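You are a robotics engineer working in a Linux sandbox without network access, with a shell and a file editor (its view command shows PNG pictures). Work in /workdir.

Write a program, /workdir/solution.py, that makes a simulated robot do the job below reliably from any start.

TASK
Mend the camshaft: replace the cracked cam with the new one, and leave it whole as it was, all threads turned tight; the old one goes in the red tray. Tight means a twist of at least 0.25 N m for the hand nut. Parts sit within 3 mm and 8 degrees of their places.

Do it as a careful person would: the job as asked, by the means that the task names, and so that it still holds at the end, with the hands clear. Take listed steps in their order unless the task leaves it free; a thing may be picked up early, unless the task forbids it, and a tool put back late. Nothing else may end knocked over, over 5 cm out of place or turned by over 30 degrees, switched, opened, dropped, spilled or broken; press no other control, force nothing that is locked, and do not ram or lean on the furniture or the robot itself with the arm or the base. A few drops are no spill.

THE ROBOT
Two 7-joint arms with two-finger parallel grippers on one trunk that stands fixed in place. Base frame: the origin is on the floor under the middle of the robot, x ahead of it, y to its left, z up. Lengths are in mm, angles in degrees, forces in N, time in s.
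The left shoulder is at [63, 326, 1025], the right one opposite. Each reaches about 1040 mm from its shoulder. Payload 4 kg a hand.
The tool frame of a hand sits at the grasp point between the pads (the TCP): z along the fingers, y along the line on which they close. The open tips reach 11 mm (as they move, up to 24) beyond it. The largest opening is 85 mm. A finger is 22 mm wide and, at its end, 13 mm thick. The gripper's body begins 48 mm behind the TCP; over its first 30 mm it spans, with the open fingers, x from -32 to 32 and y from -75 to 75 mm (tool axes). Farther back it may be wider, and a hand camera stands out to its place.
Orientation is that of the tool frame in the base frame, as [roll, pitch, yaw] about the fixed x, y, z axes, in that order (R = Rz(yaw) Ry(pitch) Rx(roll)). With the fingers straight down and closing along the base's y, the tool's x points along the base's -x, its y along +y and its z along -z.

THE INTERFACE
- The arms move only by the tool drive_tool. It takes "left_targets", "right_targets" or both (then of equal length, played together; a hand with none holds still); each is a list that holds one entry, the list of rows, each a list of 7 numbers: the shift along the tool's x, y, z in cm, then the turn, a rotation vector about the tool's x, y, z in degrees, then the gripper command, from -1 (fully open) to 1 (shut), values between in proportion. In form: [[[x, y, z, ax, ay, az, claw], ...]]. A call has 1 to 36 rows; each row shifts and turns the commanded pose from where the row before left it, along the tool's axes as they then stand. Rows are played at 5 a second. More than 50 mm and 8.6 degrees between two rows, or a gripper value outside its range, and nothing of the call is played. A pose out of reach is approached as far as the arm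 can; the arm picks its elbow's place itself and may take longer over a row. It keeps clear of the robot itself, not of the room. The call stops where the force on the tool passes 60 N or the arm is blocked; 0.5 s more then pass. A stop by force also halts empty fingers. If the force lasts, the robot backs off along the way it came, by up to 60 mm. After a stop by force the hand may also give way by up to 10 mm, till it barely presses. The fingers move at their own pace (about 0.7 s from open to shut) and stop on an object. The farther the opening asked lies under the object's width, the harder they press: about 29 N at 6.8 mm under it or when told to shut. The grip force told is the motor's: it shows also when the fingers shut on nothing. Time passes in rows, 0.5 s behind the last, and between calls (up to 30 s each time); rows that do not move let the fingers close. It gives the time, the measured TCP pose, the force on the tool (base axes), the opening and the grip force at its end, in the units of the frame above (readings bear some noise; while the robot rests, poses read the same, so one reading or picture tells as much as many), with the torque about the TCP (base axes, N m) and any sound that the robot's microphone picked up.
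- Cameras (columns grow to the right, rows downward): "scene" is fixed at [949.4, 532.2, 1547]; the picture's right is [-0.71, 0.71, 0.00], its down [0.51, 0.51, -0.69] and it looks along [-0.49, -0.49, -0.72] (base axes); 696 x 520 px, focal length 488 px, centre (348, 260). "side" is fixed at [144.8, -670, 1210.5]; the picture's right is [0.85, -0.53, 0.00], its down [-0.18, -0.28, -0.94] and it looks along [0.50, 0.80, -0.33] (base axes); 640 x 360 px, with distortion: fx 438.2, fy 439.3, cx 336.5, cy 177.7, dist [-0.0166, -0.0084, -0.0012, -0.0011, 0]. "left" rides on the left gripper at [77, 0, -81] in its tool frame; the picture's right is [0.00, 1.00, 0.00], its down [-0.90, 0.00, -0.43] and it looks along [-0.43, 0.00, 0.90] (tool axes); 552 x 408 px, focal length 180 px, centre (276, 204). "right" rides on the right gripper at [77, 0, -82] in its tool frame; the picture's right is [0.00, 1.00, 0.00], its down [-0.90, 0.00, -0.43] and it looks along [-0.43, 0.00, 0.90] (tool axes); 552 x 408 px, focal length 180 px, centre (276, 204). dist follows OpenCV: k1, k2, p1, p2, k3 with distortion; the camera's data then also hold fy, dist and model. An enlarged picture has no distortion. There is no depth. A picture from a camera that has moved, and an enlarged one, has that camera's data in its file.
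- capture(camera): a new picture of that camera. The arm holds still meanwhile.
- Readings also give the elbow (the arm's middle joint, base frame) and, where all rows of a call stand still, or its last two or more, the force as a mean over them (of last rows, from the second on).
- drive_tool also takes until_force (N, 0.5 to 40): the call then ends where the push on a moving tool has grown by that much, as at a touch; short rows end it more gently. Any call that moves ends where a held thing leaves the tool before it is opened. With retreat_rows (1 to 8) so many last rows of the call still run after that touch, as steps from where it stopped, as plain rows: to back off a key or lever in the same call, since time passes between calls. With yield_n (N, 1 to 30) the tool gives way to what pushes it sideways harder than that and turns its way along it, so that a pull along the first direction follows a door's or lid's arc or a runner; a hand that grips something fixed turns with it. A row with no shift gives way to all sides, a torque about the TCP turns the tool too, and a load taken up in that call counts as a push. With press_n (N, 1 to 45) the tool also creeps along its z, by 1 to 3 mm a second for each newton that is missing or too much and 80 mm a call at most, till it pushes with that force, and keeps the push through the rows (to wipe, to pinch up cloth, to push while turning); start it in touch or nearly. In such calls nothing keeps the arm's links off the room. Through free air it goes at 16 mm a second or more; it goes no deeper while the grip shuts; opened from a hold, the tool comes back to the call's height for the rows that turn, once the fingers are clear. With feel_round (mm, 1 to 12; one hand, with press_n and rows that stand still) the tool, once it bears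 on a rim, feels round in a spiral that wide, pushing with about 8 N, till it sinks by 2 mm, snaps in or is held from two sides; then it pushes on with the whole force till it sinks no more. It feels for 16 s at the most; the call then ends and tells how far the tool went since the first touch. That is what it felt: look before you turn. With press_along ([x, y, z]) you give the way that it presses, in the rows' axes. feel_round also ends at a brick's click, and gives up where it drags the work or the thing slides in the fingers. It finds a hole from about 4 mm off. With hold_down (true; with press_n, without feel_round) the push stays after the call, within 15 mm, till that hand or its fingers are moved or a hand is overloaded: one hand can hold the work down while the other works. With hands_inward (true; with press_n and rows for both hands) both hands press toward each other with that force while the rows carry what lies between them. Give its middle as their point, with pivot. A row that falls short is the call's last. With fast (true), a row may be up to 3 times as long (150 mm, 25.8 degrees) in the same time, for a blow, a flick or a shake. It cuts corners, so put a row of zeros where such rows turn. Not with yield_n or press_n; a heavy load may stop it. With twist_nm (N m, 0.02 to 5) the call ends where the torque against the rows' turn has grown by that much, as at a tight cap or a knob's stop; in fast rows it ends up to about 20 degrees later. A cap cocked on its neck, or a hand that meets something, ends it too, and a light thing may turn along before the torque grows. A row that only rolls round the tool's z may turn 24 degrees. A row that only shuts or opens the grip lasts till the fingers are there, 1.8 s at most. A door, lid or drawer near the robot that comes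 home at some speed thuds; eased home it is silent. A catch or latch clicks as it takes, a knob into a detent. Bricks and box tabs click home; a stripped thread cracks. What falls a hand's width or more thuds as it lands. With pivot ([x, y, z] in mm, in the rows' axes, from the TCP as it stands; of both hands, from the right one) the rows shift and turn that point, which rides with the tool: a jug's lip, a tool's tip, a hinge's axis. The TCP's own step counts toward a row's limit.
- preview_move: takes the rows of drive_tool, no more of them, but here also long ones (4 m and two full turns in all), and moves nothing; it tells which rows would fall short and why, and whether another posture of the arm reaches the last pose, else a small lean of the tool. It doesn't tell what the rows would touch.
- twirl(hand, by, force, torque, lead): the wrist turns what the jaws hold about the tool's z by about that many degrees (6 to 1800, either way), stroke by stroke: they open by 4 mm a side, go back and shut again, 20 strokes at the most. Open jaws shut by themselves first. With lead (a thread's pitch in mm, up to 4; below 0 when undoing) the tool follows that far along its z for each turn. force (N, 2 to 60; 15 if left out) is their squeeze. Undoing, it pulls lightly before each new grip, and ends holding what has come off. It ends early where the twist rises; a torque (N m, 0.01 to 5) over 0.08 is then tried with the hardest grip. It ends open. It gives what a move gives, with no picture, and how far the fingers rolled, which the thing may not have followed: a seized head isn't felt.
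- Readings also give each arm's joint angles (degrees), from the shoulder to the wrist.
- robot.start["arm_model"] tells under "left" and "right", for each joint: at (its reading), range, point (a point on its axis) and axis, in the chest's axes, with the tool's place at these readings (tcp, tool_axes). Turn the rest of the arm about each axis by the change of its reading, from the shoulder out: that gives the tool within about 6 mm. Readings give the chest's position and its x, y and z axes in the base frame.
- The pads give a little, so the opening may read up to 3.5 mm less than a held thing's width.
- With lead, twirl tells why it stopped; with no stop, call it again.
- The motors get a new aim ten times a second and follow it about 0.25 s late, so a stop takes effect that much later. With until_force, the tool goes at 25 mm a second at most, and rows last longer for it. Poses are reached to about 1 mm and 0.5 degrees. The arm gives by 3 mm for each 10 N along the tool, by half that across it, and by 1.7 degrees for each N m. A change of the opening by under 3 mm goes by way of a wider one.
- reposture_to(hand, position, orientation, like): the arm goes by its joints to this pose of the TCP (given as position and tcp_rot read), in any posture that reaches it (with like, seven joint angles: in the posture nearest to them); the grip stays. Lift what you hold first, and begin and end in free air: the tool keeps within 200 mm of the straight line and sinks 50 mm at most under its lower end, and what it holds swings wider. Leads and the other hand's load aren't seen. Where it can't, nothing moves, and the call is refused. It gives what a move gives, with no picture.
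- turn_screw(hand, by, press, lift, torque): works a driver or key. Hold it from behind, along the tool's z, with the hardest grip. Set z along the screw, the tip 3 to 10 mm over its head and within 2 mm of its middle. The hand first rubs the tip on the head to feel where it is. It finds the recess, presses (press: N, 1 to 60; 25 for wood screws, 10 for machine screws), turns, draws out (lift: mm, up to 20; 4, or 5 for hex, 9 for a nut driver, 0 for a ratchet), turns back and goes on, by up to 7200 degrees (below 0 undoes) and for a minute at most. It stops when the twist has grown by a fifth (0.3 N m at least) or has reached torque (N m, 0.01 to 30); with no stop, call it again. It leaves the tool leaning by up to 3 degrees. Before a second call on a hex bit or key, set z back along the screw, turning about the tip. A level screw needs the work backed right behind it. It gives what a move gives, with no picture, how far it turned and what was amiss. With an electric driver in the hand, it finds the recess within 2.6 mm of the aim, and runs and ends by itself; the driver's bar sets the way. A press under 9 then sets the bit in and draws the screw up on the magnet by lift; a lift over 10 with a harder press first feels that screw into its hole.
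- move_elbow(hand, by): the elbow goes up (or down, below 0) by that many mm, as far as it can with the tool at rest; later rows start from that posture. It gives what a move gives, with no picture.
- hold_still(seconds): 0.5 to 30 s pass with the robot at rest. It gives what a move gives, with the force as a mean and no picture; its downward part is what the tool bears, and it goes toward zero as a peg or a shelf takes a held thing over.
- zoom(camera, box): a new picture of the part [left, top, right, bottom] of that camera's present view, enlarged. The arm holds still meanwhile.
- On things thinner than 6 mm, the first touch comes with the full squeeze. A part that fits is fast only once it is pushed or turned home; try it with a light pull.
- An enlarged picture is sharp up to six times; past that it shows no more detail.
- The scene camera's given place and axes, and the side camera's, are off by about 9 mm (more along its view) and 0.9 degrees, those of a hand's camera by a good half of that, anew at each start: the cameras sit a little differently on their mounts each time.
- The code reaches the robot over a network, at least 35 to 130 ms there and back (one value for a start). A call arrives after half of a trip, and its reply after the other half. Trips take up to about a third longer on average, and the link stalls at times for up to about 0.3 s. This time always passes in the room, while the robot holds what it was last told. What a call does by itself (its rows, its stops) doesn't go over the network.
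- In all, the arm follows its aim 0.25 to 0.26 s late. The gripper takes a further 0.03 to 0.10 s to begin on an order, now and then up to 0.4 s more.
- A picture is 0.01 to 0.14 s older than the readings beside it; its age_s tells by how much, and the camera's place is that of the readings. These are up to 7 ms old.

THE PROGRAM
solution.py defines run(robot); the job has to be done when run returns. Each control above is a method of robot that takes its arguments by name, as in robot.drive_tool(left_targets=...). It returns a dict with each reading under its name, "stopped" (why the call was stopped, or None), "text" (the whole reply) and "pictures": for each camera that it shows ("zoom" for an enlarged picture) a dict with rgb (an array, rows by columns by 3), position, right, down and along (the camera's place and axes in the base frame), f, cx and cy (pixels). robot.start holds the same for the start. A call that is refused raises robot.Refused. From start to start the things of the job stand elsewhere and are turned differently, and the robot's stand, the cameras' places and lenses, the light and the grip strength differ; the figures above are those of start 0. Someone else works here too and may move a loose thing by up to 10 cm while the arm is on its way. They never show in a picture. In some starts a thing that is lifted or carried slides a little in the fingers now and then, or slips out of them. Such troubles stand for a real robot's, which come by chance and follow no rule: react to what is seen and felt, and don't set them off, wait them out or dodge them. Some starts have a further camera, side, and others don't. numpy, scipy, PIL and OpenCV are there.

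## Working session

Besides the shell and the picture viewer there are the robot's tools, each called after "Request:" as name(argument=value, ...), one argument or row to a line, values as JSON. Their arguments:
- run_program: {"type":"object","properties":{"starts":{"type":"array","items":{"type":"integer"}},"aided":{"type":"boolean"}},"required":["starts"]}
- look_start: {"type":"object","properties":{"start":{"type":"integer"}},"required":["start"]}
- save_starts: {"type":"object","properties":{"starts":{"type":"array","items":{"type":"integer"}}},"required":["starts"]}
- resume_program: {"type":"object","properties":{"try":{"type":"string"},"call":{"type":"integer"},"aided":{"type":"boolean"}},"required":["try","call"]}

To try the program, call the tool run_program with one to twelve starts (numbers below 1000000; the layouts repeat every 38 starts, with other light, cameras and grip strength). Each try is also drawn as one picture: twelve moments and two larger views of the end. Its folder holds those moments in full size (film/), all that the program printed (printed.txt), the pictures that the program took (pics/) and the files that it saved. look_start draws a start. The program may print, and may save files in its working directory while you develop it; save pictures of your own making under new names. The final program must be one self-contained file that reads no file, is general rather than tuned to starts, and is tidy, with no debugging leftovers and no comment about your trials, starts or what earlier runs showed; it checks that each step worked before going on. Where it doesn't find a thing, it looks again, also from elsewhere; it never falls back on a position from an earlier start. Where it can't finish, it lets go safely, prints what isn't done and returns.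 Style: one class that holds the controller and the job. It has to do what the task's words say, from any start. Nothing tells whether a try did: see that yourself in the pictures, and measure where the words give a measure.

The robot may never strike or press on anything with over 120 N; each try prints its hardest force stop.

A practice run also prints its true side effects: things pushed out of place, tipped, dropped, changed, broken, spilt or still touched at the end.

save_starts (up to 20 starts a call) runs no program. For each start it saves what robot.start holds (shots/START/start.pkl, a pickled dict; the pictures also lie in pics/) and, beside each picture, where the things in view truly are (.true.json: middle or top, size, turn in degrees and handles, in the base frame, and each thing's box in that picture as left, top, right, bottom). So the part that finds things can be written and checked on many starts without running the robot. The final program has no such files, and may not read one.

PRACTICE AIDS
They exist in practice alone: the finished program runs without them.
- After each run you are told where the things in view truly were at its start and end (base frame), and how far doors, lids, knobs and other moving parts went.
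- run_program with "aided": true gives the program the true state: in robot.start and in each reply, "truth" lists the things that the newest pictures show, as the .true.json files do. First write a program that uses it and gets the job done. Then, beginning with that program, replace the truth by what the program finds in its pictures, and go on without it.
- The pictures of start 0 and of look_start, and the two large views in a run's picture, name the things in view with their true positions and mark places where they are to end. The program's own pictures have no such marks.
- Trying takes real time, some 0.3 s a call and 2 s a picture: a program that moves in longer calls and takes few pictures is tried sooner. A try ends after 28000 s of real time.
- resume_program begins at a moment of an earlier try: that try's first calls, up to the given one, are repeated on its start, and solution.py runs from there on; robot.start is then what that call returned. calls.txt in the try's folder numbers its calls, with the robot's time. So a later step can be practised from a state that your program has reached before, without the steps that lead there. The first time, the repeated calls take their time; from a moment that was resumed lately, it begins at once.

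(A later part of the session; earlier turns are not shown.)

```bash
cd /workdir && ls -la . src dev runs && cat src/a_head.py src/a2_init.py
```

```text
.:
total 68
drwxr-xr-x  8 agent agent  4096 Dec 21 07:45 .
drwxr-xr-x 22 root  root   4096 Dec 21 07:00 ..
drwxr-xr-x  2 agent agent  4096 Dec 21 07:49 dev
drwxr-xr-x  2 agent agent  4096 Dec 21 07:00 pics
drwxr-xr-x 18 agent agent  4096 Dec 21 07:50 runs
drwxr-xr-x 40 agent agent  4096 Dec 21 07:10 shots
-rw-r--r--  1 agent agent 36093 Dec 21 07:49 solution.py
drwxr-xr-x  2 agent agent  4096 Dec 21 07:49 src
drwxr-xr-x  3 agent agent  4096 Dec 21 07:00 start0

dev:
total 2404
drwxr-xr-x 2 agent agent    4096 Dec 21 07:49 .
drwxr-xr-x 8 agent agent    4096 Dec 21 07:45 ..
-rw-r--r-- 1 agent agent    2028 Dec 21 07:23 am0.py
-rw-r--r-- 1 agent agent     184 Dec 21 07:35 cal0.npy
-rw-r--r-- 1 agent agent     806 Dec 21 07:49 dbg.py
-rw-r--r-- 1 agent agent    1117 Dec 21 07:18 e1.py
-rw-r--r-- 1 agent agent    2318 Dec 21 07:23 e2.py
-rw-r--r-- 1 agent agent    1955 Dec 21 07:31 e3.py
-rw-r--r-- 1 agent agent     607 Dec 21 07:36 e4.py
-rw-r--r-- 1 agent agent    5107 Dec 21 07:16 lib0.py
-rw-r--r-- 1 agent agent 2383316 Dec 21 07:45 m.png
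-rw-r--r-- 1 agent agent     458 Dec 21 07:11 mont.py
-rw-r--r-- 1 agent agent     474 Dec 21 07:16 t1.py
-rw-r--r-- 1 agent agent    1880 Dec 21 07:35 t2.py
-rw-r--r-- 1 agent agent    1007 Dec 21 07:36 t3.py
-rw-r--r-- 1 agent agent    1165 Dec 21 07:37 t4.py
-rw-r--r-- 1 agent agent     857 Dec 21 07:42 t5.py
-rw-r--r-- 1 agent agent    1983 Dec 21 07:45 t6.py
-rw-r--r-- 1 agent agent     497 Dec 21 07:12 tile.py

runs:
total 72
drwxr-xr-x 18 agent agent 4096 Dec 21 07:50 .
drwxr-xr-x  8 agent agent 4096 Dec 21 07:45 ..
drwxr-xr-x  4 agent agent 4096 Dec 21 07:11 003_start14
drwxr-xr-x  4 agent agent 4096 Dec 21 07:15 004_start0
drwxr-xr-x  4 agent agent 4096 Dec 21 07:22 005_start0
drwxr-xr-x  4 agent agent 4096 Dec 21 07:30 006_start0
drwxr-xr-x  4 agent agent 4096 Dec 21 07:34 007_start0
drwxr-xr-x  4 agent agent 4096 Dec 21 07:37 008_start0
drwxr-xr-x  4 agent agent 4096 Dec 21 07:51 009_start0
drwxr-xr-x  4 agent agent 4096 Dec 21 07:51 009_start10
drwxr-xr-x  4 agent agent 4096 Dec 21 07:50 009_start13
drwxr-xr-x  4 agent agent 4096 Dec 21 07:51 009_start14
drwxr-xr-x  4 agent agent 4096 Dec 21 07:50 009_start20
drwxr-xr-x  4 agent agent 4096 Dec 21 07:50 009_start3
drwxr-xr-x  4 agent agent 4096 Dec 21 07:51 009_start30
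drwxr-xr-x  4 agent agent 4096 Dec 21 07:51 009_start32
drwxr-xr-x  4 agent agent 4096 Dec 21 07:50 009_start4
drwxr-xr-x  4 agent agent 4096 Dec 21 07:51 009_start6

src:
total 48
drwxr-xr-x 2 agent agent  4096 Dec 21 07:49 .
drwxr-xr-x 8 agent agent  4096 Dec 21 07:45 ..
-rw-r--r-- 1 agent agent 13599 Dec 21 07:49 a2_init.py
-rw-r--r-- 1 agent agent  3470 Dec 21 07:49 a_head.py
-rw-r--r-- 1 agent agent 11591 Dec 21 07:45 b_vision.py
-rw-r--r-- 1 agent agent  6627 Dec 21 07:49 c_survey.py
"""Mend the upright camshaft: swap the cracked cam for the new one and rebuild the stack.

Lengths are in mm and angles in degrees. A pose is a pair (position, rotation matrix).
A part's frame lies at the middle of its lower face, z along its bore, x toward a cam's nose.
"""
import itertools

import cv2
import numpy as np
from scipy import ndimage
from scipy.optimize import least_squares
from scipy.spatial.transform import Rotation

UP = np.array([0.0, 0.0, 1.0])
HANDS = ('left', 'right')

# The fixture, with heights above the table.
PLATE_HALF, PLATE_TOP = 65.0, 8.0
BOLTS = np.array([[53.0, 53.0, 11.0], [-53.0, 53.0, 11.0], [-53.0, -53.0, 11.0], [53.0, -53.0, 11.0]])
SQUARE_TOP, STUD_TOP, PITCH = 128.0, 154.0, 1.5
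TRAY_HALF, TRAY_RIM, TRAY_FLOOR = np.array([75.0, 60.0]), 35.0, 4.0


def turn(axis, angle):
    """Rotation matrix about a unit axis."""
    return cv2.Rodrigues(np.asarray(axis, float) * np.radians(angle))[0]


def rotvec(matrix):
    return Rotation.from_matrix(matrix).as_rotvec(degrees=True)


def wrap(angle, period=360.0):
    return (angle + period / 2) % period - period / 2


def bearing(vector):
    return float(np.degrees(np.arctan2(vector[1], vector[0])))


def heading(angle):
    return np.array([np.cos(np.radians(angle)), np.sin(np.radians(angle)), 0.0])


def attitude(azimuth, tilt):
    """Tool axes with the fingers leaning from straight down toward the azimuth, camera uppermost."""
    return turn(UP, azimuth) @ turn([0, 1, 0], -tilt) @ np.diag([1.0, -1.0, -1.0])


def compose(a, b):
    return a[0] + a[1] @ b[0], a[1] @ b[1]


def invert(a):
    return -a[1].T @ a[0], a[1].T


def raised(pose, by):
    return pose[0] + by * UP, pose[1]


def tip_reach(opening):
    """How far the finger tips stand beyond the TCP."""
    return 24.0 - 13.0 * (opening / 85.0) ** 2


def circle(radius, start=0.0, stop=360.0):
    angles = np.radians(np.linspace(start, stop, 73))
    return radius * np.column_stack([np.cos(angles), np.sin(angles)])


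def contour(corners, spacing):
    """Evenly spaced points and tangents along an anticlockwise closed polygon."""
    corners = np.vstack([corners, corners[:1]])
    run = np.r_[0, np.cumsum(np.linalg.norm(np.diff(corners, axis=0), axis=1))]
    along = np.arange(spacing / 2, run[-1], spacing)
    points, ahead = (np.column_stack([np.interp(s, run, corners[:, 0]), np.interp(s, run, corners[:, 1]), 0 * s])
                     for s in (along, along + 0.01))
    return points, (ahead - points) / np.linalg.norm(ahead - points, axis=1, keepdims=True)


CAM_OUTLINE = np.vstack([circle(20.9, 50, 310), [[42.8, -8.6], [44.6, -7.4], [45.3, -5.5],
                                                 [45.3, 5.5], [44.6, 7.4], [42.8, 8.6]]])
CAM_BORE = 8.5 * np.array([[1.0, 1.0], [-1.0, 1.0], [-1.0, -1.0], [1.0, -1.0]])

# width: between the pads; grip: height of the finger tips above the part's foot; skirt: where its flank begins.
CAM = dict(outline=CAM_OUTLINE, bore=CAM_BORE, height=16.0, width=42.0, grip=3.0, skirt=0.0, keyed=True)
SPACER = dict(outline=circle(14.9), bore=circle(12.2), height=60.0, width=30.0, grip=40.0, skirt=0.0, keyed=False)
BUSH = dict(outline=circle(17.9), bore=circle(12.2), height=16.0, width=36.0, grip=3.0, skirt=0.0, keyed=False)
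NUT = dict(outline=circle(20.7), bore=circle(5.25), height=24.0, width=42.0, grip=8.0, skirt=7.0, keyed=False)


class Setback(Exception):
    """A step did not turn out as it should have."""


class CamshaftRepair:
    """Controller and job."""

    def __init__(self, robot):
        self.robot = robot
        self.now = dict(robot.start)
        self.arms = robot.start['arm_model']
        self.chest = (np.array(robot.start['chest position']), np.array(robot.start['chest axes']).T)
        self.shoulder = {h: self.chest[0] + self.chest[1] @ self.arms[h]['point'][1] for h in HANDS}
        self.aim = {h: self.pose(h) for h in HANDS}
        self.claw = {h: -1.0 for h in HANDS}
        self.hand = None
        self.held, self.hold = None, None
        self.mount, self.sightings = {}, []
        self.base, self.nose = None, None
        self.tray, self.cells, self.room = None, None, None

        def part(name, shape, seat, colour, where='shaft'):
            return dict(shape, name=name, seat=seat, colour=colour, where=where, pose=None)

        self.cracked = part('cracked cam', CAM, 30.0, 'brown')
        self.spare = part('new cam', CAM, 30.0, 'pale', where=None)
        self.spacer = part('spacer tube', SPACER, 46.0, 'pale')
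        self.cam = part('upper cam', CAM, 106.0, 'pale')
        self.bush = part('bearing bush', BUSH, 122.0, 'brown')
        self.nut = part('hand nut', NUT, 138.0, 'dark')
        self.parts = [self.cracked, self.spare, self.spacer, self.cam, self.bush, self.nut]

    @property
    def table(self):
        return self.base[2]

    def seat_of(self, part):
        return self.base + part['seat'] * UP, turn(UP, self.nose)

    # ------------------------------------------------------------------ arms

    def call(self, control, **arguments):
        reply = getattr(self.robot, control)(**arguments)
        self.now.update(reply)
        return reply

    def pose(self, hand):
        angles = self.now[hand + '_tcp_rot']
        return np.array(self.now[hand + '_position']), Rotation.from_euler('xyz', angles, degrees=True).as_matrix()

    def outward(self, hand, point):
        """Bearing of a point from the hand's shoulder."""
        return bearing(point - self.shoulder[hand])

    def chain(self, hand, joints):
        """Tool pose, joint axes and joint places at the given joint angles."""
        arm, link, axes, places = self.arms[hand], self.chest, [], []
        for axis, point, angle in zip(np.array(arm['axis']), np.array(arm['point']), joints - np.array(arm['at'])):
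            axes.append(link[1] @ axis)
            places.append(link[0] + link[1] @ point)
            rotation = turn(axis, angle)
            link = compose(link, (point - rotation @ point, rotation))
        return compose(link, (np.array(arm['tcp']), np.array(arm['tool_axes']).T)), np.array(axes), np.array(places)

    def solve(self, hand, goal, joints):
        """Elbow-up joint angles for a pose, well inside the joints' ranges, or None."""
        low, high = np.array(self.arms[hand]['range']).T + np.array([[8, 8, 8, 16, 8, 6, 10], [-8, -8, -8, -5, -8, -6, -10]])
        joints = np.array(joints, float)
        for _ in range(30):
            (position, rotation), axes, places = self.chain(hand, joints)
            error = np.r_[(goal[0] - position) / 300, np.radians(rotvec(goal[1] @ rotation.T))]
            if np.linalg.norm(error) < 0.004:
                return joints
            jacobian = np.vstack([np.cross(axes, position - places).T / 300, axes.T]) * [1, 1, 0, 1, 1, 1, 1]
            step = np.degrees(jacobian.T @ np.linalg.solve(jacobian @ jacobian.T + 1e-3 * np.eye(6), error))
            joints = np.clip(joints + step * min(1.0, 25 / np.abs(step).max()), low, high)
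        return None

    def posture(self, hand, goal, flipped):
        """Joint angles for a pose with the wrist bent down or, for steep side grasps, flipped up."""
        if np.linalg.norm(goal[0] - 310 * goal[1][:, 2] - self.shoulder[hand]) > 735:
            return None
        outward = self.outward(hand, goal[0])
        swivel = -wrap(bearing(np.cross(UP, goal[1][:, 1])) - outward)
        seed = [outward * (1 if hand == 'right' else -1), 40, 0, 90, 0, -45 if flipped else 55, 0 if flipped else swivel]
        joints = self.solve(hand, goal, seed)
        return joints if joints is not None and joints[5] * (-1 if flipped else 1) > 10 else None

    def path(self, hand, start, goal, stride, swing, eased=False):
        """Poses from start to goal, turning about the vertical the way that the last joint has room for."""
        outward = [self.outward(hand, p) for p, _ in (start, goal)]
        facing = [wrap(bearing(np.cross(UP, r[:, 1])) - out) for (_, r), out in zip((start, goal), outward)]
        yaw = facing[1] - facing[0] + wrap(outward[1] - outward[0])
        lean = rotvec(start[1].T @ turn(UP, -yaw) @ goal[1])
        count = max(np.linalg.norm(goal[0] - start[0]) / stride, (abs(yaw) + np.linalg.norm(lean)) / swing, 1.0)
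        shares = np.linspace(0, 1, int(np.ceil(count * (1.5 if eased else 1))) + 1)[1:]
        if eased:
            shares = shares ** 2 * (3 - 2 * shares)
        return [(start[0] + s * (goal[0] - start[0]),
                 turn(UP, s * yaw) @ start[1] @ Rotation.from_rotvec(s * lean, degrees=True).as_matrix()) for s in shares]

    def rows(self, hand, poses):
        steps = (compose(invert(a), b) for a, b in zip([self.aim[hand]] + poses, poses))
        return [[*(shift / 10).tolist(), *rotvec(rotation).tolist(), self.claw[hand]] for shift, rotation in steps]

    def in_reach(self, hand, goals):
        """Whether the arm, as it stands, can pass through these poses."""
        poses = [p for a, b in zip([self.aim[hand]] + goals, goals) for p in self.path(hand, a, b, 200, 45)]
        reply = self.robot.preview_move(**{hand + '_targets': [self.rows(hand, poses)[:36]]})
        return 'every row is in reach' in reply['text']

    def move(self, goal, stride=45.0, touch=None, hand=None):
        """Go straight to a pose. Returns True where a touch of the given force ended the move."""
        hand = hand or self.hand
        poses = self.path(hand, self.aim[hand], goal, stride, 8.0, eased=touch is None)
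        rows = self.rows(hand, poses) + [[0.0] * 6 + [self.claw[hand]]] * 3
        options = {'until_force': touch} if touch else {}
        for first in range(0, len(rows), 36):
            reply = self.call('drive_tool', **{hand + '_targets': [rows[first:first + 36]]}, **options)
            if reply['stopped'] or 'out of reach' in reply['text']:
                self.aim[hand] = self.pose(hand)
                self.check_hold()
                if touch and 'as much as was asked' in str(reply['stopped']):
                    return True
                raise Setback(reply['stopped'] or f'the {hand} hand fell short of its aim')
        position, rotation = self.pose(hand)
        trust = 0.0 if np.linalg.norm(self.force(hand)) > 1.5 else 0.4
        self.aim[hand] = (goal[0] + trust * (position - goal[0]),
                          Rotation.from_rotvec(trust * rotvec(rotation @ goal[1].T), degrees=True).as_matrix() @ goal[1])
        self.check_hold()
        return False

    def force(self, hand):
        return np.array(self.now.get(hand + '_mean force', self.now[hand + '_force']))

    def fingers(self, opening):
        """Ask for an opening; returns the one reached."""
        hand = self.hand
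        self.claw[hand] = float(np.clip(1 - 2 * opening / 85, -1, 1))
        return self.call('drive_tool', **{hand + '_targets': [[[0.0] * 6 + [self.claw[hand]]] * 3]})[hand + '_opening']

    def check_hold(self):
        if self.held and self.now[self.hand + '_opening'] < self.held['span'] - 8:
            part, self.held = self.held, None
            part.update(where=None, pose=compose(self.pose(self.hand), self.hold))
            raise Setback(f"the {part['name']} slipped out of the fingers")

    def reposture(self, hand, goal, flipped):
        joints = self.posture(hand, goal, flipped)
        like = {} if joints is None else {'like': joints.tolist()}
        angles = Rotation.from_matrix(goal[1]).as_euler('xyz', degrees=True)
        try:
            self.call('reposture_to', hand=hand, position=goal[0].tolist(), orientation=angles.tolist(), **like)
        except self.robot.Refused:
            return False
        self.aim[hand] = self.pose(hand)
        return True

    def rest_pose(self, hand, flipped):
        """High up, and off to the hand's own side of the work."""
        azimuth = self.outward(hand, self.base) + (50 if hand == 'left' else -50)
        position = self.shoulder[hand] + (600 if flipped else 350) * heading(azimuth)
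        return np.r_[position[:2], self.table + 380], attitude(azimuth, 60 if flipped else 0)

    def flipped(self, hand):
        return self.now[hand + '_joint angles'][5] < 0

    def withdraw(self, hand):
        """Take a hand up and away from the work."""
        goal = self.rest_pose(hand, self.flipped(hand))
        if np.linalg.norm(self.aim[hand][0] - goal[0]) < 30:
            return
        climb = self.table + 230 - self.aim[hand][0][2]
        if climb > 5:
            inward = 0.4 * max(climb - 60, 0) * heading(self.outward(hand, self.aim[hand][0]))
            above = raised(self.aim[hand], climb)
            self.move(above if self.in_reach(hand, [above]) else (above[0] - inward, above[1]), hand=hand)
        if self.in_reach(hand, [goal]):
            self.move(goal, hand=hand)
        elif not self.reposture(hand, goal, self.flipped(hand)):
            raise Setback(f'the {hand} hand cannot withdraw')

    def engage(self, hand, flipped, goals):
        """Make this the working hand, in a posture from which it reaches the given poses."""
        self.withdraw('left' if hand == 'right' else 'right')
        self.hand = hand
        if self.flipped(hand) == flipped and self.in_reach(hand, self.route(goals[0]) + goals[1:]):
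            return True
        self.withdraw(hand)
        front = (goals[0][0] - 80 * heading(self.outward(hand, goals[0][0])))[:2]
        for goal in ((np.r_[front, self.table + 330], goals[0][1]), self.rest_pose(hand, flipped)):
            if self.posture(hand, goal, flipped) is not None and self.reposture(hand, goal, flipped):
                break
        return self.in_reach(hand, self.route(goals[0]) + goals[1:])

    # ------------------------------------------------------------------ keeping clear

    def obstacles(self, but=None):
        """Upright prisms: middle with the height of the top, yaw, half sides, rounding."""
        stack = max([p['seat'] + p['height'] for p in self.parts if p['where'] == 'shaft'] + [0.0])
        prisms = [(self.base + PLATE_TOP * UP + 4 * UP, self.nose, (PLATE_HALF, PLATE_HALF), 0.0),
                  (self.base + 30 * UP, 0.0, (0, 0), 30.0), (self.base + STUD_TOP * UP, 0.0, (0, 0), 12.0),
                  (self.base + stack * UP, 0.0, (0, 0), 21.0)]
        if self.tray:
            for k in range(4):
                yaw = bearing(self.tray[1][:, 0]) + 90 * k
                wall = self.tray[0] + (TRAY_HALF[k % 2] - 2) * heading(yaw) + TRAY_RIM * UP
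                prisms.append((wall, yaw, (0, TRAY_HALF[1 - k % 2]), 3.0))
        for part in self.parts:
            if part is not but and part['where'] in ('shaft', 'table'):
                prisms.append(self.prism(part, part['pose']))
        return prisms

    @staticmethod
    def prism(part, pose):
        nose = 12.0 * part['keyed']
        return (pose[0] + pose[1] @ [nose, 0, part['height']], bearing(pose[1][:, 0]), (nose, 0), part['width'] / 2)

    @staticmethod
    def hull(opening):
        """Points that fill the hand, in the tool frame."""
        pad, tip = opening / 2, tip_reach(opening)
        boxes = [(-20, 20, -44, 44, -100, -47), (-55, -31, -17, 17, -120, -80), (65, 99, -13, 13, -116, -81),
                 (-38, 38, -38, 38, -220, -100), (38, 78, -45, 45, -165, -137)]
        for s in (1, -1):
            boxes += [(-11, 11, s * pad, s * (pad + 13), tip - 40, tip), (-9, 9, s * 62, s * 76, -95, -30),
                      (-14, 14, s * (pad + 4), s * (pad + 33), tip - 57, tip - 38)]
        return np.vstack([np.stack(np.meshgrid(*(np.linspace(a, b, int(abs(b - a) / 16) + 2)
                                                 for a, b in zip(box[::2], box[1::2]))), -1).reshape(-1, 3) for box in boxes])

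    @staticmethod
    def clearance(points, prisms):
        gap = np.inf
        for top, yaw, half, rounding in prisms:
            local = (points - top) @ turn(UP, yaw)
            beside = np.linalg.norm(np.maximum(np.abs(local[:, :2]) - half, 0), axis=1) - rounding
            gap = min(gap, np.maximum(beside, local[:, 2]).min())
        return gap

    def route(self, goal):
        """Up, across and down to a pose, as low as leaves a margin over everything on the way."""
        hand, start = self.hand, self.aim[self.hand]
        points = self.hull(self.now[hand + '_opening'])
        if self.held:
            points = np.vstack([points, contour(self.held['outline'], 8.0)[0] @ self.hold[1].T + self.hold[0]])
        prisms = self.obstacles()
        for z in np.arange(min(start[0][2], goal[0][2]), self.table + 300, 10.0):
            over = [raised(end, max(z - end[0][2], 0)) for end in (start, goal)]
            swept = np.vstack([points @ r.T + p for p, r in self.path(hand, over[0], over[1], 20, 12)])
            if self.clearance(swept, prisms) > 11 and swept[:, 2].min() > self.table + 20:
                break
        return [o for o, end in zip(over, (start, goal)) if o[0][2] > end[0][2] + 1] + [goal]

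    def travel(self, goal):
        for pose in self.route(goal):
            self.move(pose, stride=35.0 if self.held else 45.0)
```

```bash
cd /workdir && cat src/b_vision.py src/c_survey.py dev/dbg.py
```

```text
    # ------------------------------------------------------------------ pictures

    def view_of(self, picture, camera):
        """A picture with its camera's pose, corrected by that camera's calibration."""
        axes = Rotation.from_matrix(np.column_stack([picture[k] for k in ('right', 'down', 'along')])).as_matrix()
        view = dict(camera=camera, rgb=picture['rgb'], f=picture['f'], told=(np.array(picture['position']), axes),
                    centre=np.array([picture['cx'], picture['cy']]) - 0.5)
        return self.mounted(view, self.mount.get(camera, np.zeros(6)))

    @staticmethod
    def mounted(view, error):
        eye, axes = compose(view['told'], (error[:3], Rotation.from_rotvec(error[3:], degrees=True).as_matrix()))
        return dict(view, eye=eye, axes=axes)

    @staticmethod
    def project(view, points):
        local = (points - view['eye']) @ view['axes']
        return view['f'] * local[..., :2] / np.maximum(local[..., 2:], 1e-3) + view['centre']

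    @staticmethod
    def on_plane(view, pixel, z):
        ray = view['axes'] @ np.r_[(np.asarray(pixel) - view['centre']) / view['f'], 1.0]
        return view['eye'] + ray * (z - view['eye'][2]) / ray[2]

    @staticmethod
    def sample(image, pixels):
        flat = np.clip(pixels, -1e4, 1e4).reshape(-1, pixels.shape[-2], 2).astype(np.float32)
        values = np.concatenate([cv2.remap(image, flat[i:i + 30000], None, cv2.INTER_LINEAR)
                                 for i in range(0, len(flat), 30000)])
        return values.reshape(pixels.shape[:-1] + image.shape[2:])

    @staticmethod
    def grid(middle, half, cell, z):
        steps = np.arange(-half, half + cell / 2, cell)
        x, y = np.meshgrid(middle[0] + steps, middle[1] + steps)
        return np.stack([x, y, np.full_like(x, z)], -1)

    @staticmethod
    def tinted(view, colour):
        """Mask of the pixels of a strong colour."""
        r, g, b = np.moveaxis(cv2.GaussianBlur(view['rgb'].astype(np.float32), (0, 0), 0.7), -1, 0)
        if colour == 'blue':
            return (b > 1.45 * r + 6) & (b > 1.25 * g)
        if colour == 'red':
            return (r > 1.7 * g + 8) & (r > 1.6 * b + 8) & (g < 1.45 * b + 6)
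        return (np.minimum(r, g) > 1.45 * b + 15) & (g > 0.8 * r)

    @staticmethod
    def slopes(rgb, sigma):
        """Gradients of the log brightness per colour, and the level of their noise."""
        image = cv2.GaussianBlur(np.log(rgb.astype(np.float32) + 25), (0, 0), sigma)
        gx, gy = (cv2.Sobel(image, cv2.CV_32F, *d) / 8 for d in ((1, 0), (0, 1)))
        floor = np.percentile(np.sqrt((gx ** 2 + gy ** 2).sum(-1))[::3, ::3], 35)
        return gx, gy, max(float(floor), 0.002 / sigma)

    def directions(self, rgb, sigma):
        """Edge direction as a doubled-angle vector whose length saturates with the contrast."""
        gx, gy, noise = self.slopes(rgb, sigma)
        xx, yy, xy = (gx * gx).sum(-1), (gy * gy).sum(-1), (gx * gy).sum(-1)
        return np.dstack([xx - yy, 2 * xy]) / (xx + yy + (4 * noise) ** 2)[..., None]

    # ------------------------------------------------------------------ fitting a part to a picture

    @staticmethod
    def edges(part, pose, eye, spacing=1.5):
        """Points and tangents, in the part's frame, of the edges that face the eye."""
        eye = pose[1].T @ (eye - pose[0])
        top = part['height'] * UP
        rim, rim_way = contour(part['outline'], spacing)
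        bore, bore_way = contour(part['bore'], spacing)
        foot = rim + part['skirt'] * UP
        sight = eye - foot
        flank = (np.cross(rim_way, UP) * sight).sum(1) > 0.12 * np.linalg.norm(sight, axis=1)
        through = (bore + (eye - bore) * top[2] / max(eye[2], top[2] + 1))[:, :2]
        inside = np.abs(through).max(1) if part['keyed'] else np.linalg.norm(through, axis=1)
        lit = (inside < part['bore'].max() - 0.8) & (part['skirt'] == 0)
        return (np.vstack([rim + top, bore + top, foot[flank], bore[lit]]),
                np.vstack([rim_way, bore_way, rim_way[flank], bore_way[lit]]))

    def outline_in(self, view, points, tangents):
        pixels = self.project(view, points)
        way = self.project(view, points + 0.1 * tangents) - pixels
        way /= np.linalg.norm(way, axis=-1, keepdims=True) + 1e-9
        return pixels, np.stack([way[..., 1], -way[..., 0]], -1)

    def refine(self, view, slopes, part, pose, freedom):
        """Pull a pose onto the nearest edges. freedom: columns of allowed shifts and turns, scaled by their spread."""
        gx, gy, noise = slopes
        scale = view['f'] / np.linalg.norm(pose[0] - view['eye'])
        start, state, quality = pose, np.zeros(freedom.shape[1]), 0.0
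        pivot = start[0] + start[1] @ (part['height'] / 2 * UP)

        def posed(values):
            step = freedom @ values
            rotation = cv2.Rodrigues(np.radians(step[3:]))[0]
            return pivot + rotation @ (start[0] - pivot) + step[:3], rotation @ start[1]

        for reach in (2.5, 2.0, 1.5, 1.2, 1.2, 1.2):
            pose = posed(state)
            points, tangents = self.edges(part, pose, view['eye'])
            pixels, normals = self.outline_in(view, points @ pose[1].T + pose[0], tangents @ pose[1].T)
            span = max(reach * scale, 3.0)
            offsets = np.linspace(-span, span, 41)
            probes = pixels[:, None] + offsets[None, :, None] * normals[:, None]
            across = np.linalg.norm(self.sample(gx, probes) * normals[:, None, :1] +
                                    self.sample(gy, probes) * normals[:, None, 1:], axis=-1)
            best = np.argmax(across * np.exp(-0.7 * (offsets / span) ** 2), axis=1)
            strength = across[np.arange(len(best)), best]
            contrast = strength ** 2 / (strength ** 2 + (3 * noise) ** 2 + np.median(across, axis=1) ** 2)
            miss, tolerance = offsets[best], max(0.3 * scale, 0.8)
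            quality = float(np.mean(contrast * np.exp(-0.5 * (miss / tolerance) ** 2)))
            nudged = [posed(state + 1e-3 * e) for e in np.eye(len(state))]
            jacobian = np.column_stack([((self.project(view, points @ r.T + p) - pixels) * normals).sum(1) / 1e-3
                                        for p, r in nudged])
            step = np.zeros(len(state))
            for width in (span / 2, span / 3, span / 4):
                weight = contrast / (1 + ((miss - jacobian @ step) / width) ** 2) ** 2 / (3 * tolerance) ** 2
                step = np.linalg.solve(jacobian.T @ (weight[:, None] * jacobian) + np.eye(len(state)),
                                       jacobian.T @ (weight * miss) - state)
            state = state + step
        return posed(state), quality

    def fit(self, view, part, guess, seeds, freedom):
        """Best pose of the part, and its quality from 0 to 1, starting from the guess and the likeliest seeds."""
        scale = view['f'] / np.linalg.norm(guess[0] - view['eye'])
        field = self.directions(view['rgb'], max(0.7 * scale, 1.0))
        points, tangents = self.edges(part, guess, view['eye'], 3.0)
        places, rotations = seeds
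        pixels, normals = self.outline_in(view, places[:, None] + points @ rotations.transpose(0, 2, 1),
                                          tangents @ rotations.transpose(0, 2, 1))
        seen = self.sample(field, pixels)
        score = (seen[..., 0] * (normals[..., 0] ** 2 - normals[..., 1] ** 2) +
                 seen[..., 1] * 2 * normals[..., 0] * normals[..., 1]).mean(1)
        starts = [guess]
        for _ in range(5):
            k = int(np.argmax(score))
            starts.append((places[k], rotations[k]))
            score[np.linalg.norm(pixels - pixels[k], axis=-1).max(1) < 2.5 * scale] = -1
        slopes = self.slopes(view['rgb'], max(0.15 * scale, 0.8))
        return max((self.refine(view, slopes, part, start, freedom) for start in starts), key=lambda found: found[1])

    def fit_resting(self, view, part, guess, spread, swing):
        """Fit a part that lies flat within a spread (mm) and a swing (degrees) of the guess."""
        shifts = self.grid((0, 0), spread, 2.0, 0.0).reshape(-1, 3)
        spins = np.arange(-swing, swing + 1, 6.0) if part['keyed'] else [0.0]
        seeds = (np.tile(guess[0] + shifts, (len(spins), 1)),
                 np.repeat([turn(UP, a) @ guess[1] for a in spins], len(shifts), axis=0))
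        return self.fit(view, part, guess, seeds, np.diag([5, 5, 0.5, 0.3, 0.3, 8.0 * part['keyed']]))

    def fit_held(self, view, part, guess, tool):
        """Fit a part that may have slid or swivelled between the pads."""
        pinch = guess[0] + guess[1] @ ((part['grip'] + 7) * UP)
        closing = tool[1][:, 1]
        places, rotations = [], []
        for pitch, spin in itertools.product(np.arange(-24, 25, 6), (-8, 0, 8) if part['keyed'] else (0,)):
            rotation = turn(closing, pitch) @ turn(guess[1][:, 2], spin)
            for ahead, down in itertools.product(np.arange(-12, 13, 2), np.arange(-4, 13, 4)):
                places.append(pinch + rotation @ (guess[0] - pinch) + ahead * np.cross(closing, UP) - down * UP)
                rotations.append(rotation @ guess[1])
        freedom = np.zeros((6, 6))
        freedom[:3, :3] = tool[1] * [4.0, 1.0, 4.0]
        freedom[3:, 3:] = np.column_stack([6 * closing, 0.7 * np.cross(closing, guess[1][:, 2]),
                                           6.0 * part['keyed'] * guess[1][:, 2]])
        return self.fit(view, part, guess, (np.array(places), np.array(rotations)), freedom)

    # ------------------------------------------------------------------ finding the fixture and the tray

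    def spot_plate(self, views):
        """Rough middle of the blue plate on the table: the place and height on which the views agree."""
        masks = [self.tinted(view, 'blue').astype(np.float32) for view in views]
        radius = np.linalg.norm(self.grid((0, 0), 128, 8.0, 0.0), axis=-1)
        inner, outer = (radius < 68) & (radius > 30), (radius > 90) & (radius < 128)
        kernel = (inner / inner.sum() - 2 * outer / outer.sum()).astype(np.float32)
        best = (0.0, None)
        for z in np.arange(600.0, 950.0, 10.0):
            cells = self.grid((500, 0), 800, 8.0, z)
            score = sum(np.maximum(cv2.filter2D(self.sample(mask, self.project(view, cells)), -1, kernel), 0)
                        for view, mask in zip(views, masks))
            if score.max() > best[0]:
                best = (score.max(), cells.reshape(-1, 3)[score.argmax()] - PLATE_TOP * UP)
        return best[1] if best[0] > 0.75 else None

    def bolts_in(self, view):
        """Pixels of the bolt heads: round gaps of the right size in the blue."""
        blue = self.tinted(view, 'blue')
        blue = ndimage.binary_closing(blue, iterations=1)
        labels, count = ndimage.label(ndimage.binary_fill_holes(blue) & ~blue)
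        found = []
        for k, box in enumerate(ndimage.find_objects(labels), 1):
            rows, columns = np.nonzero(ndimage.binary_fill_holes(labels[box] == k))
            pixel = np.array([columns.mean() + box[1].start, rows.mean() + box[0].start])
            here, right, below = (self.on_plane(view, pixel + d, self.table + BOLTS[0, 2]) for d in ((0, 0), (1, 0), (0, 1)))
            spots = np.outer(columns, right - here) + np.outer(rows, below - here)
            radii = 2 * np.sqrt(np.linalg.eigvalsh(np.cov(spots[:, :2].T))) if len(rows) > 20 else np.zeros(2)
            if radii[0] > 5.0 and radii[1] < 8.5 and radii[1] < 1.3 * radii[0]:
                found.append(pixel)
        return found

    def look(self, point, size, hand=None):
        """An enlarged picture from a hand's camera of a patch of that size round a point."""
        hand = hand or self.hand
        whole = self.robot.start['pictures'][hand]
        height, width = whole['rgb'].shape[:2]
        told = compose(self.pose(hand), self.lens[hand])
        view = self.mounted(dict(told=told, f=whole['f'], centre=np.array([whole['cx'], whole['cy']])),
                            self.mount.get(hand, np.zeros(6)))
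        depth = max((point - view['eye']) @ view['axes'][:, 2], 20.0)
        half = np.clip(whole['f'] * size / 2 / depth, height / 12, height / 2 - 1) * np.array([width / height, 1.0])
        middle = np.clip(self.project(view, point), half, [width, height] - half)
        box = np.round(np.r_[middle - half, middle + half]).astype(int).tolist()
        return self.view_of(self.robot.zoom(camera=hand, box=box)['pictures']['zoom'], hand)

    def find_fixture(self):
        """Find the plate from where the hands stand, else from a fan of other places."""
        views = [self.view_of(self.robot.start['pictures'][c], c) for c in ('scene',) + HANDS]
        for azimuth in (None, 0, 35, -35):
            if azimuth is not None:
                for hand, side in zip(HANDS, (0, 0) if azimuth == 0 else (10, -10)):
                    lookout = self.shoulder[hand] + 400 * heading(azimuth + side) + 170 * UP
                    self.reposture(hand, (lookout, attitude(azimuth + side, 20)), False)
                views = [self.view_of(self.robot.capture(camera=c)['pictures'][c], c) for c in ('scene',) + HANDS]
            self.base = self.spot_plate(views)
            if self.base is not None:
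                self.nose = bearing(self.chest[0] - self.base)
                return
        raise Setback('the camshaft is nowhere to be seen')

    def calibrate(self, hand):
        """Look at the plate's bolts from several sides to fix the plate's pose and the camera's mounting."""
        outward = self.outward(hand, self.base)
        far = np.linalg.norm((self.base - self.shoulder[hand])[:2]) > 800
        goals = []
        for azimuth, tilt, roll in ((0, 0, 0), (30, 0, -45), (0, 14, 0), (-30, 0, 45), (0, -8, 70), (0, -8, -70)):
            rotation = attitude(outward + azimuth / (1 + far), tilt + (58 if far else 24)) @ turn(UP, roll)
            goals.append((self.base + (150 if far else 110) * UP - 145 * rotation[:, 2], rotation))
        goals = [g for g in goals if self.posture(hand, g, far) is not None]
        if len(goals) < 3:
            raise Setback(f'the {hand} hand cannot get a look at the plate')
        self.engage(hand, far, goals[:1])
        views = []
        for goal in goals:
            if not self.in_reach(hand, self.route(goal)):
                continue
            self.travel(goal)
            views.append(self.look(self.base + 10 * UP, 200 if self.sightings else 250))
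            self.sight_bolts(views[-1])
            if sum(view['camera'] == hand for view, _, _ in self.sightings) >= 13 and len(views) >= 4:
                break
        if sum(view['camera'] == hand for view, _, _ in self.sightings) < 8:
            raise Setback(f'the {hand} camera does not show the bolts of the plate')
        return [self.mounted(view, self.mount[hand]) for view in views]

    def sight_bolts(self, view):
        pixels = self.bolts_in(view)
        spots = np.array([self.on_plane(view, p, self.table + BOLTS[0, 2]) for p in pixels]).reshape(-1, 3)
        if not self.sightings:
            pairs = [(a, b) for a, b in itertools.combinations(spots, 2) if abs(np.linalg.norm(a - b) - 150) < 18]
            if not pairs:
                return
            a, b = pairs[0]
            self.base = np.r_[(a + b)[:2] / 2, self.table]
            self.nose += wrap(bearing(a - b) - 45 - self.nose, 90)
        for pixel, spot in zip(pixels, spots):
            gaps = np.linalg.norm(BOLTS @ turn(UP, self.nose).T + self.base - spot, axis=1)
            if gaps.min() < 22:
                self.sightings.append((view, BOLTS[gaps.argmin()], pixel))
        if self.sightings:
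            self.adjust()

    def adjust(self):
        """Least squares over all bolt sightings for the plate's pose and the mounting errors."""
        hands = sorted({view['camera'] for view, _, _ in self.sightings})

        def misses(values):
            errors = dict(zip(hands, values[4:].reshape(-1, 6)))
            out = [(self.project(self.mounted(view, errors[view['camera']]), values[:3] + turn(UP, values[3]) @ bolt) - pixel)
                   * 300 / view['f'] / 0.15 for view, bolt, pixel in self.sightings]
            return np.concatenate(out + [error / [6, 6, 6, 0.6, 0.6, 0.6] for error in errors.values()])

        values = np.r_[self.base, self.nose, np.concatenate([self.mount.get(h, np.zeros(6)) for h in hands])]
        values = least_squares(misses, least_squares(misses, values).x, loss='cauchy', f_scale=2.0).x
        self.base, self.nose = values[:3], float(values[3])
        self.mount = dict(zip(hands, values[4:].reshape(-1, 6)))

    def read_arrow(self, views):
        """Settle which side of the plate carries the yellow arrow, along which the noses lie."""
        patch = self.grid((52, 0), 8, 1.0, PLATE_TOP)
        masks = [self.tinted(view, 'yellow').astype(np.float32) for view in views]
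        votes = [sum(self.sample(mask, self.project(view, self.base + patch @ turn(UP, self.nose + 90 * k).T)).mean()
                     for view, mask in zip(views, masks)) for k in range(4)]
        if max(votes) < 0.15:
            raise Setback('the arrow on the plate is not to be seen')
        quarter = 90 * int(np.argmax(votes))
        self.nose = wrap(self.nose + quarter)
        self.sightings = [(view, turn(UP, -quarter) @ bolt, pixel) for view, bolt, pixel in self.sightings]

    def overlook(self, aside):
        """Pictures of the table from high above, that far to the left of the camshaft."""
        ahead, left = heading(self.nose + 180), heading(self.nose - 90)
        middle = self.base + aside * left
        for hand in sorted(HANDS, key=lambda h: (h not in self.mount, np.linalg.norm(self.shoulder[h] - middle))):
            for back in (150, 230):
                goal = (middle - back * ahead + 320 * UP, attitude(self.nose + 180, 22))
                if self.posture(hand, goal, False) is not None and self.engage(hand, False, [goal]):
                    self.travel(goal)
                    self.fingers(85)
                    return [self.look(middle + side * left + 30 * ahead, 520) for side in (-210, 210)]
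        return []

import pickle as _pk
np.set_printoptions(precision=2, suppress=True, linewidth=170)
def run(robot):
    x=CamshaftRepair(robot); out={}
    x.lens={h:compose(invert(x.pose(h)),x.view_of(robot.start['pictures'][h],h)['told']) for h in HANDS}
    x.find_fixture(); print(x.base)
    for p in x.parts: p['pose']=x.seat_of(p)
    order=sorted(HANDS,key=lambda h:-np.linalg.norm(x.shoulder[h]-x.base))
    for h in order:
        out[h]=x.calibrate(h); print(h,x.now['time'],x.base,x.nose,x.mount,len(x.sightings),x.now[h+'_joint angles'])
    x.read_arrow(out['left']+out['right']); print(x.nose)
    for p in x.parts: p['pose']=x.seat_of(p)
    out['over']=x.overlook(0); print(x.now['time'])
    out.update(base=x.base,nose=x.nose,mount=x.mount,sightings=x.sightings)
    _pk.dump(out,open('log.pkl','wb'))
```

```bash
cd /workdir && ls runs/009_start0 runs/009_start0/pics && cat runs/009_start0/calls.txt | head -60 && cat runs/009_start0/printed.txt && cat dev/tile.py && cat shots/0/*/*scene*.true.json | head -80; ls shots/0 shots/0/*
```

```text
runs/009_start0:
calls.txt
film
film.png
log.pkl
pics
printed.txt
solution.py

runs/009_start0/pics:
000_left.json
000_left.png
000_right.json
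000_right.png
000_scene.json
000_scene.png
000_side.json
000_side.png
009_zoom.json
009_zoom.png
012_zoom.json
012_zoom.png
018_zoom.json
018_zoom.png
021_zoom.json
021_zoom.png
028_zoom.json
028_zoom.png
032_zoom.json
032_zoom.png
037_zoom.json
037_zoom.png
040_zoom.json
040_zoom.png
045_zoom.json
045_zoom.png
046_zoom.json
046_zoom.png
1 0.8 s preview_move
2 8.6 s drive_tool
3 10.2 s drive_tool
4 10.3 s preview_move
5 10.4 s preview_move
6 18.1 s drive_tool
7 18.2 s zoom
8 18.4 s preview_move
9 23.0 s drive_tool
10 23.1 s zoom
11 23.3 s preview_move
12 31.1 s drive_tool
13 31.9 s drive_tool
14 32.0 s zoom
15 32.2 s preview_move
16 34.0 s drive_tool
17 34.1 s zoom
18 34.3 s preview_move
19 38.9 s drive_tool
20 39.0 s preview_move
21 39.1 s preview_move
22 43.4 s drive_tool
23 43.5 s zoom
24 43.8 s preview_move
25 48.4 s drive_tool
26 48.5 s zoom
27 48.8 s preview_move
28 56.6 s drive_tool
29 57.4 s drive_tool
30 57.5 s zoom
31 57.8 s preview_move
32 59.6 s drive_tool
33 59.7 s zoom
34 60.4 s preview_move
35 66.2 s drive_tool
36 67.4 s drive_tool
37 67.5 s zoom
38 67.6 s zoom
[588.  48. 732.]
right 34.0 [584.26  49.92 741.4 ] -179.60729617788405 {'right': array([-3.35, -0.83, -0.03,  0.29, -0.45, -0.36])} 13 [59.1, 36.3, 42.4, 77.9, -30.7, 59.9, -47.8]
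left 59.6 [584.27  50.81 739.25] -180.4557113520996 {'left': array([-2.37,  4.94,  0.67,  0.1 , -0.09,  0.51]), 'right': array([-3.02, -2.09,  1.79,  0.17, -0.68,  0.51])} 26 [164.7, -59.9, 81.8, 88.9, 72.2, 87.0, 20.4]
179.54428864790043
67.4
import sys,cv2,numpy as np
# usage: tile.py ncols width files...
n=int(sys.argv[1]);w=int(sys.argv[2]);fs=sys.argv[3:]
ims=[]
for f in fs:
    im=cv2.imread(f); h=int(w*0.745)
    im=cv2.resize(im,(w,h),interpolation=cv2.INTER_AREA if im.shape[1]>w else cv2.INTER_CUBIC)
    cv2.putText(im,f.split('/')[-1][:-4],(5,18),0,0.55,(0,255,255),1)
    ims.append(im)
while len(ims)%n: ims.append(ims[0]*0)
cv2.imwrite('/workdir/dev/m.png',np.vstack([np.hstack(ims[k:k+n]) for k in range(0,len(ims),n)]))
{"time_s": 0.0, "things": [{"name": "cam", "centre": [663.0, 342.0, 748.0], "size": [42.0, 66.0, 16.0], "yaw": -168.0, "tilt": 0, "foot_top_z": [740.0, 756.0], "box": [360, 430, 399, 465]}, {"name": "spacer tube", "centre": [585.0, 50.0, 816.0], "size": [30.0, 30.0, 60.0], "yaw": -90.0, "tilt": 0, "foot_top_z": [786.0, 846.0], "box": [290, 293, 307, 313]}, {"name": "cam", "centre": [573.0, 50.0, 854.0], "size": [42.0, 66.0, 16.0], "yaw": -90.0, "tilt": 0, "foot_top_z": [846.0, 862.0], "box": [286, 268, 318, 296]}, {"name": "bearing bush", "centre": [585.0, 50.0, 870.0], "size": [36.0, 36.0, 16.0], "yaw": -90.0, "tilt": 0, "foot_top_z": [862.0, 878.0], "box": [287, 278, 307, 289]}, {"name": "hand nut", "centre": [585.0, 50.0, 890.0], "size": [42.0, 42.0, 24.0], "yaw": -90.0, "tilt": 0, "foot_top_z": [878.0, 902.0], "box": [284, 259, 308, 283]}, {"name": "cracked cam", "centre": [573.0, 50.0, 778.0], "size": [42.0, 66.0, 16.0], "yaw": -90.0, "tilt": 0, "foot_top_z": [770.0, 786.0], "box": [288, 293, 319, 321]}, {"name": "worn tray", "top": [600.0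, -203.0, 744.0], "size": [144.0, 114.0], "yaw": -96.0}]}shots/0/start.pkl

shots/0:
pics
start.pkl

shots/0/pics:
000_left.json
000_left.png
000_left.true.json
000_right.json
000_right.png
000_right.true.json
000_scene.json
000_scene.png
000_scene.true.json
000_side.json
000_side.png
000_side.true.json
```

View /workdir/start0/pics/000_scene.png

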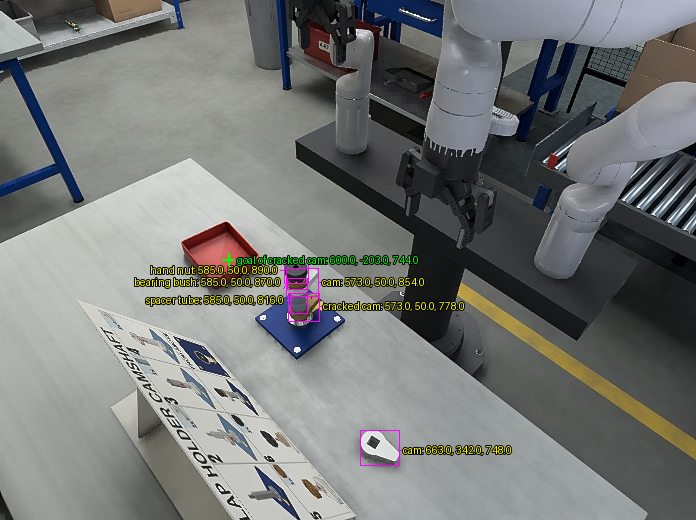

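```bash
cd /workdir && python3 -c "
import pickle,cv2,numpy as np
ims=[]
for s in (0,3,10,13,14,20):
    L=pickle.load(open(f'runs/009_start{s}/log.pkl','rb'))
    print(s,[ (v['camera'],v['rgb'].shape,round(v['f']),v['eye'].round()) for v in L['over']])
    ims.append(np.hstack([cv2.resize(v['rgb'][...,::-1],(480,355),interpolation=cv2.INTER_AREA) for v in L['over'][::-1]]))
cv2.imwrite('dev/m.png',np.vstack([np.hstack(ims[k:k+2]) for k in (0,2,4)]))
"
```

```text
0 [('left', (408, 552, 3), 324, array([ 469.,   54., 1164.])), ('left', (408, 552, 3), 326, array([ 469.,   54., 1164.]))]
3 [('right', (408, 552, 3), 323, array([ 525., -103., 1162.])), ('right', (408, 552, 3), 322, array([ 525., -103., 1162.]))]
10 [('right', (408, 552, 3), 324, array([ 374.,  -97., 1164.])), ('right', (408, 552, 3), 326, array([ 374.,  -97., 1164.]))]
13 [('right', (408, 552, 3), 319, array([ 419., -104., 1158.])), ('right', (408, 552, 3), 319, array([ 419., -104., 1158.]))]
14 [('left', (408, 552, 3), 328, array([ 373.,  369., 1168.])), ('left', (408, 552, 3), 332, array([ 373.,  369., 1168.]))]
20 [('right', (408, 552, 3), 332, array([ 480.,  -50., 1173.])), ('right', (408, 552, 3), 332, array([ 480.,  -50., 1173.]))]
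```

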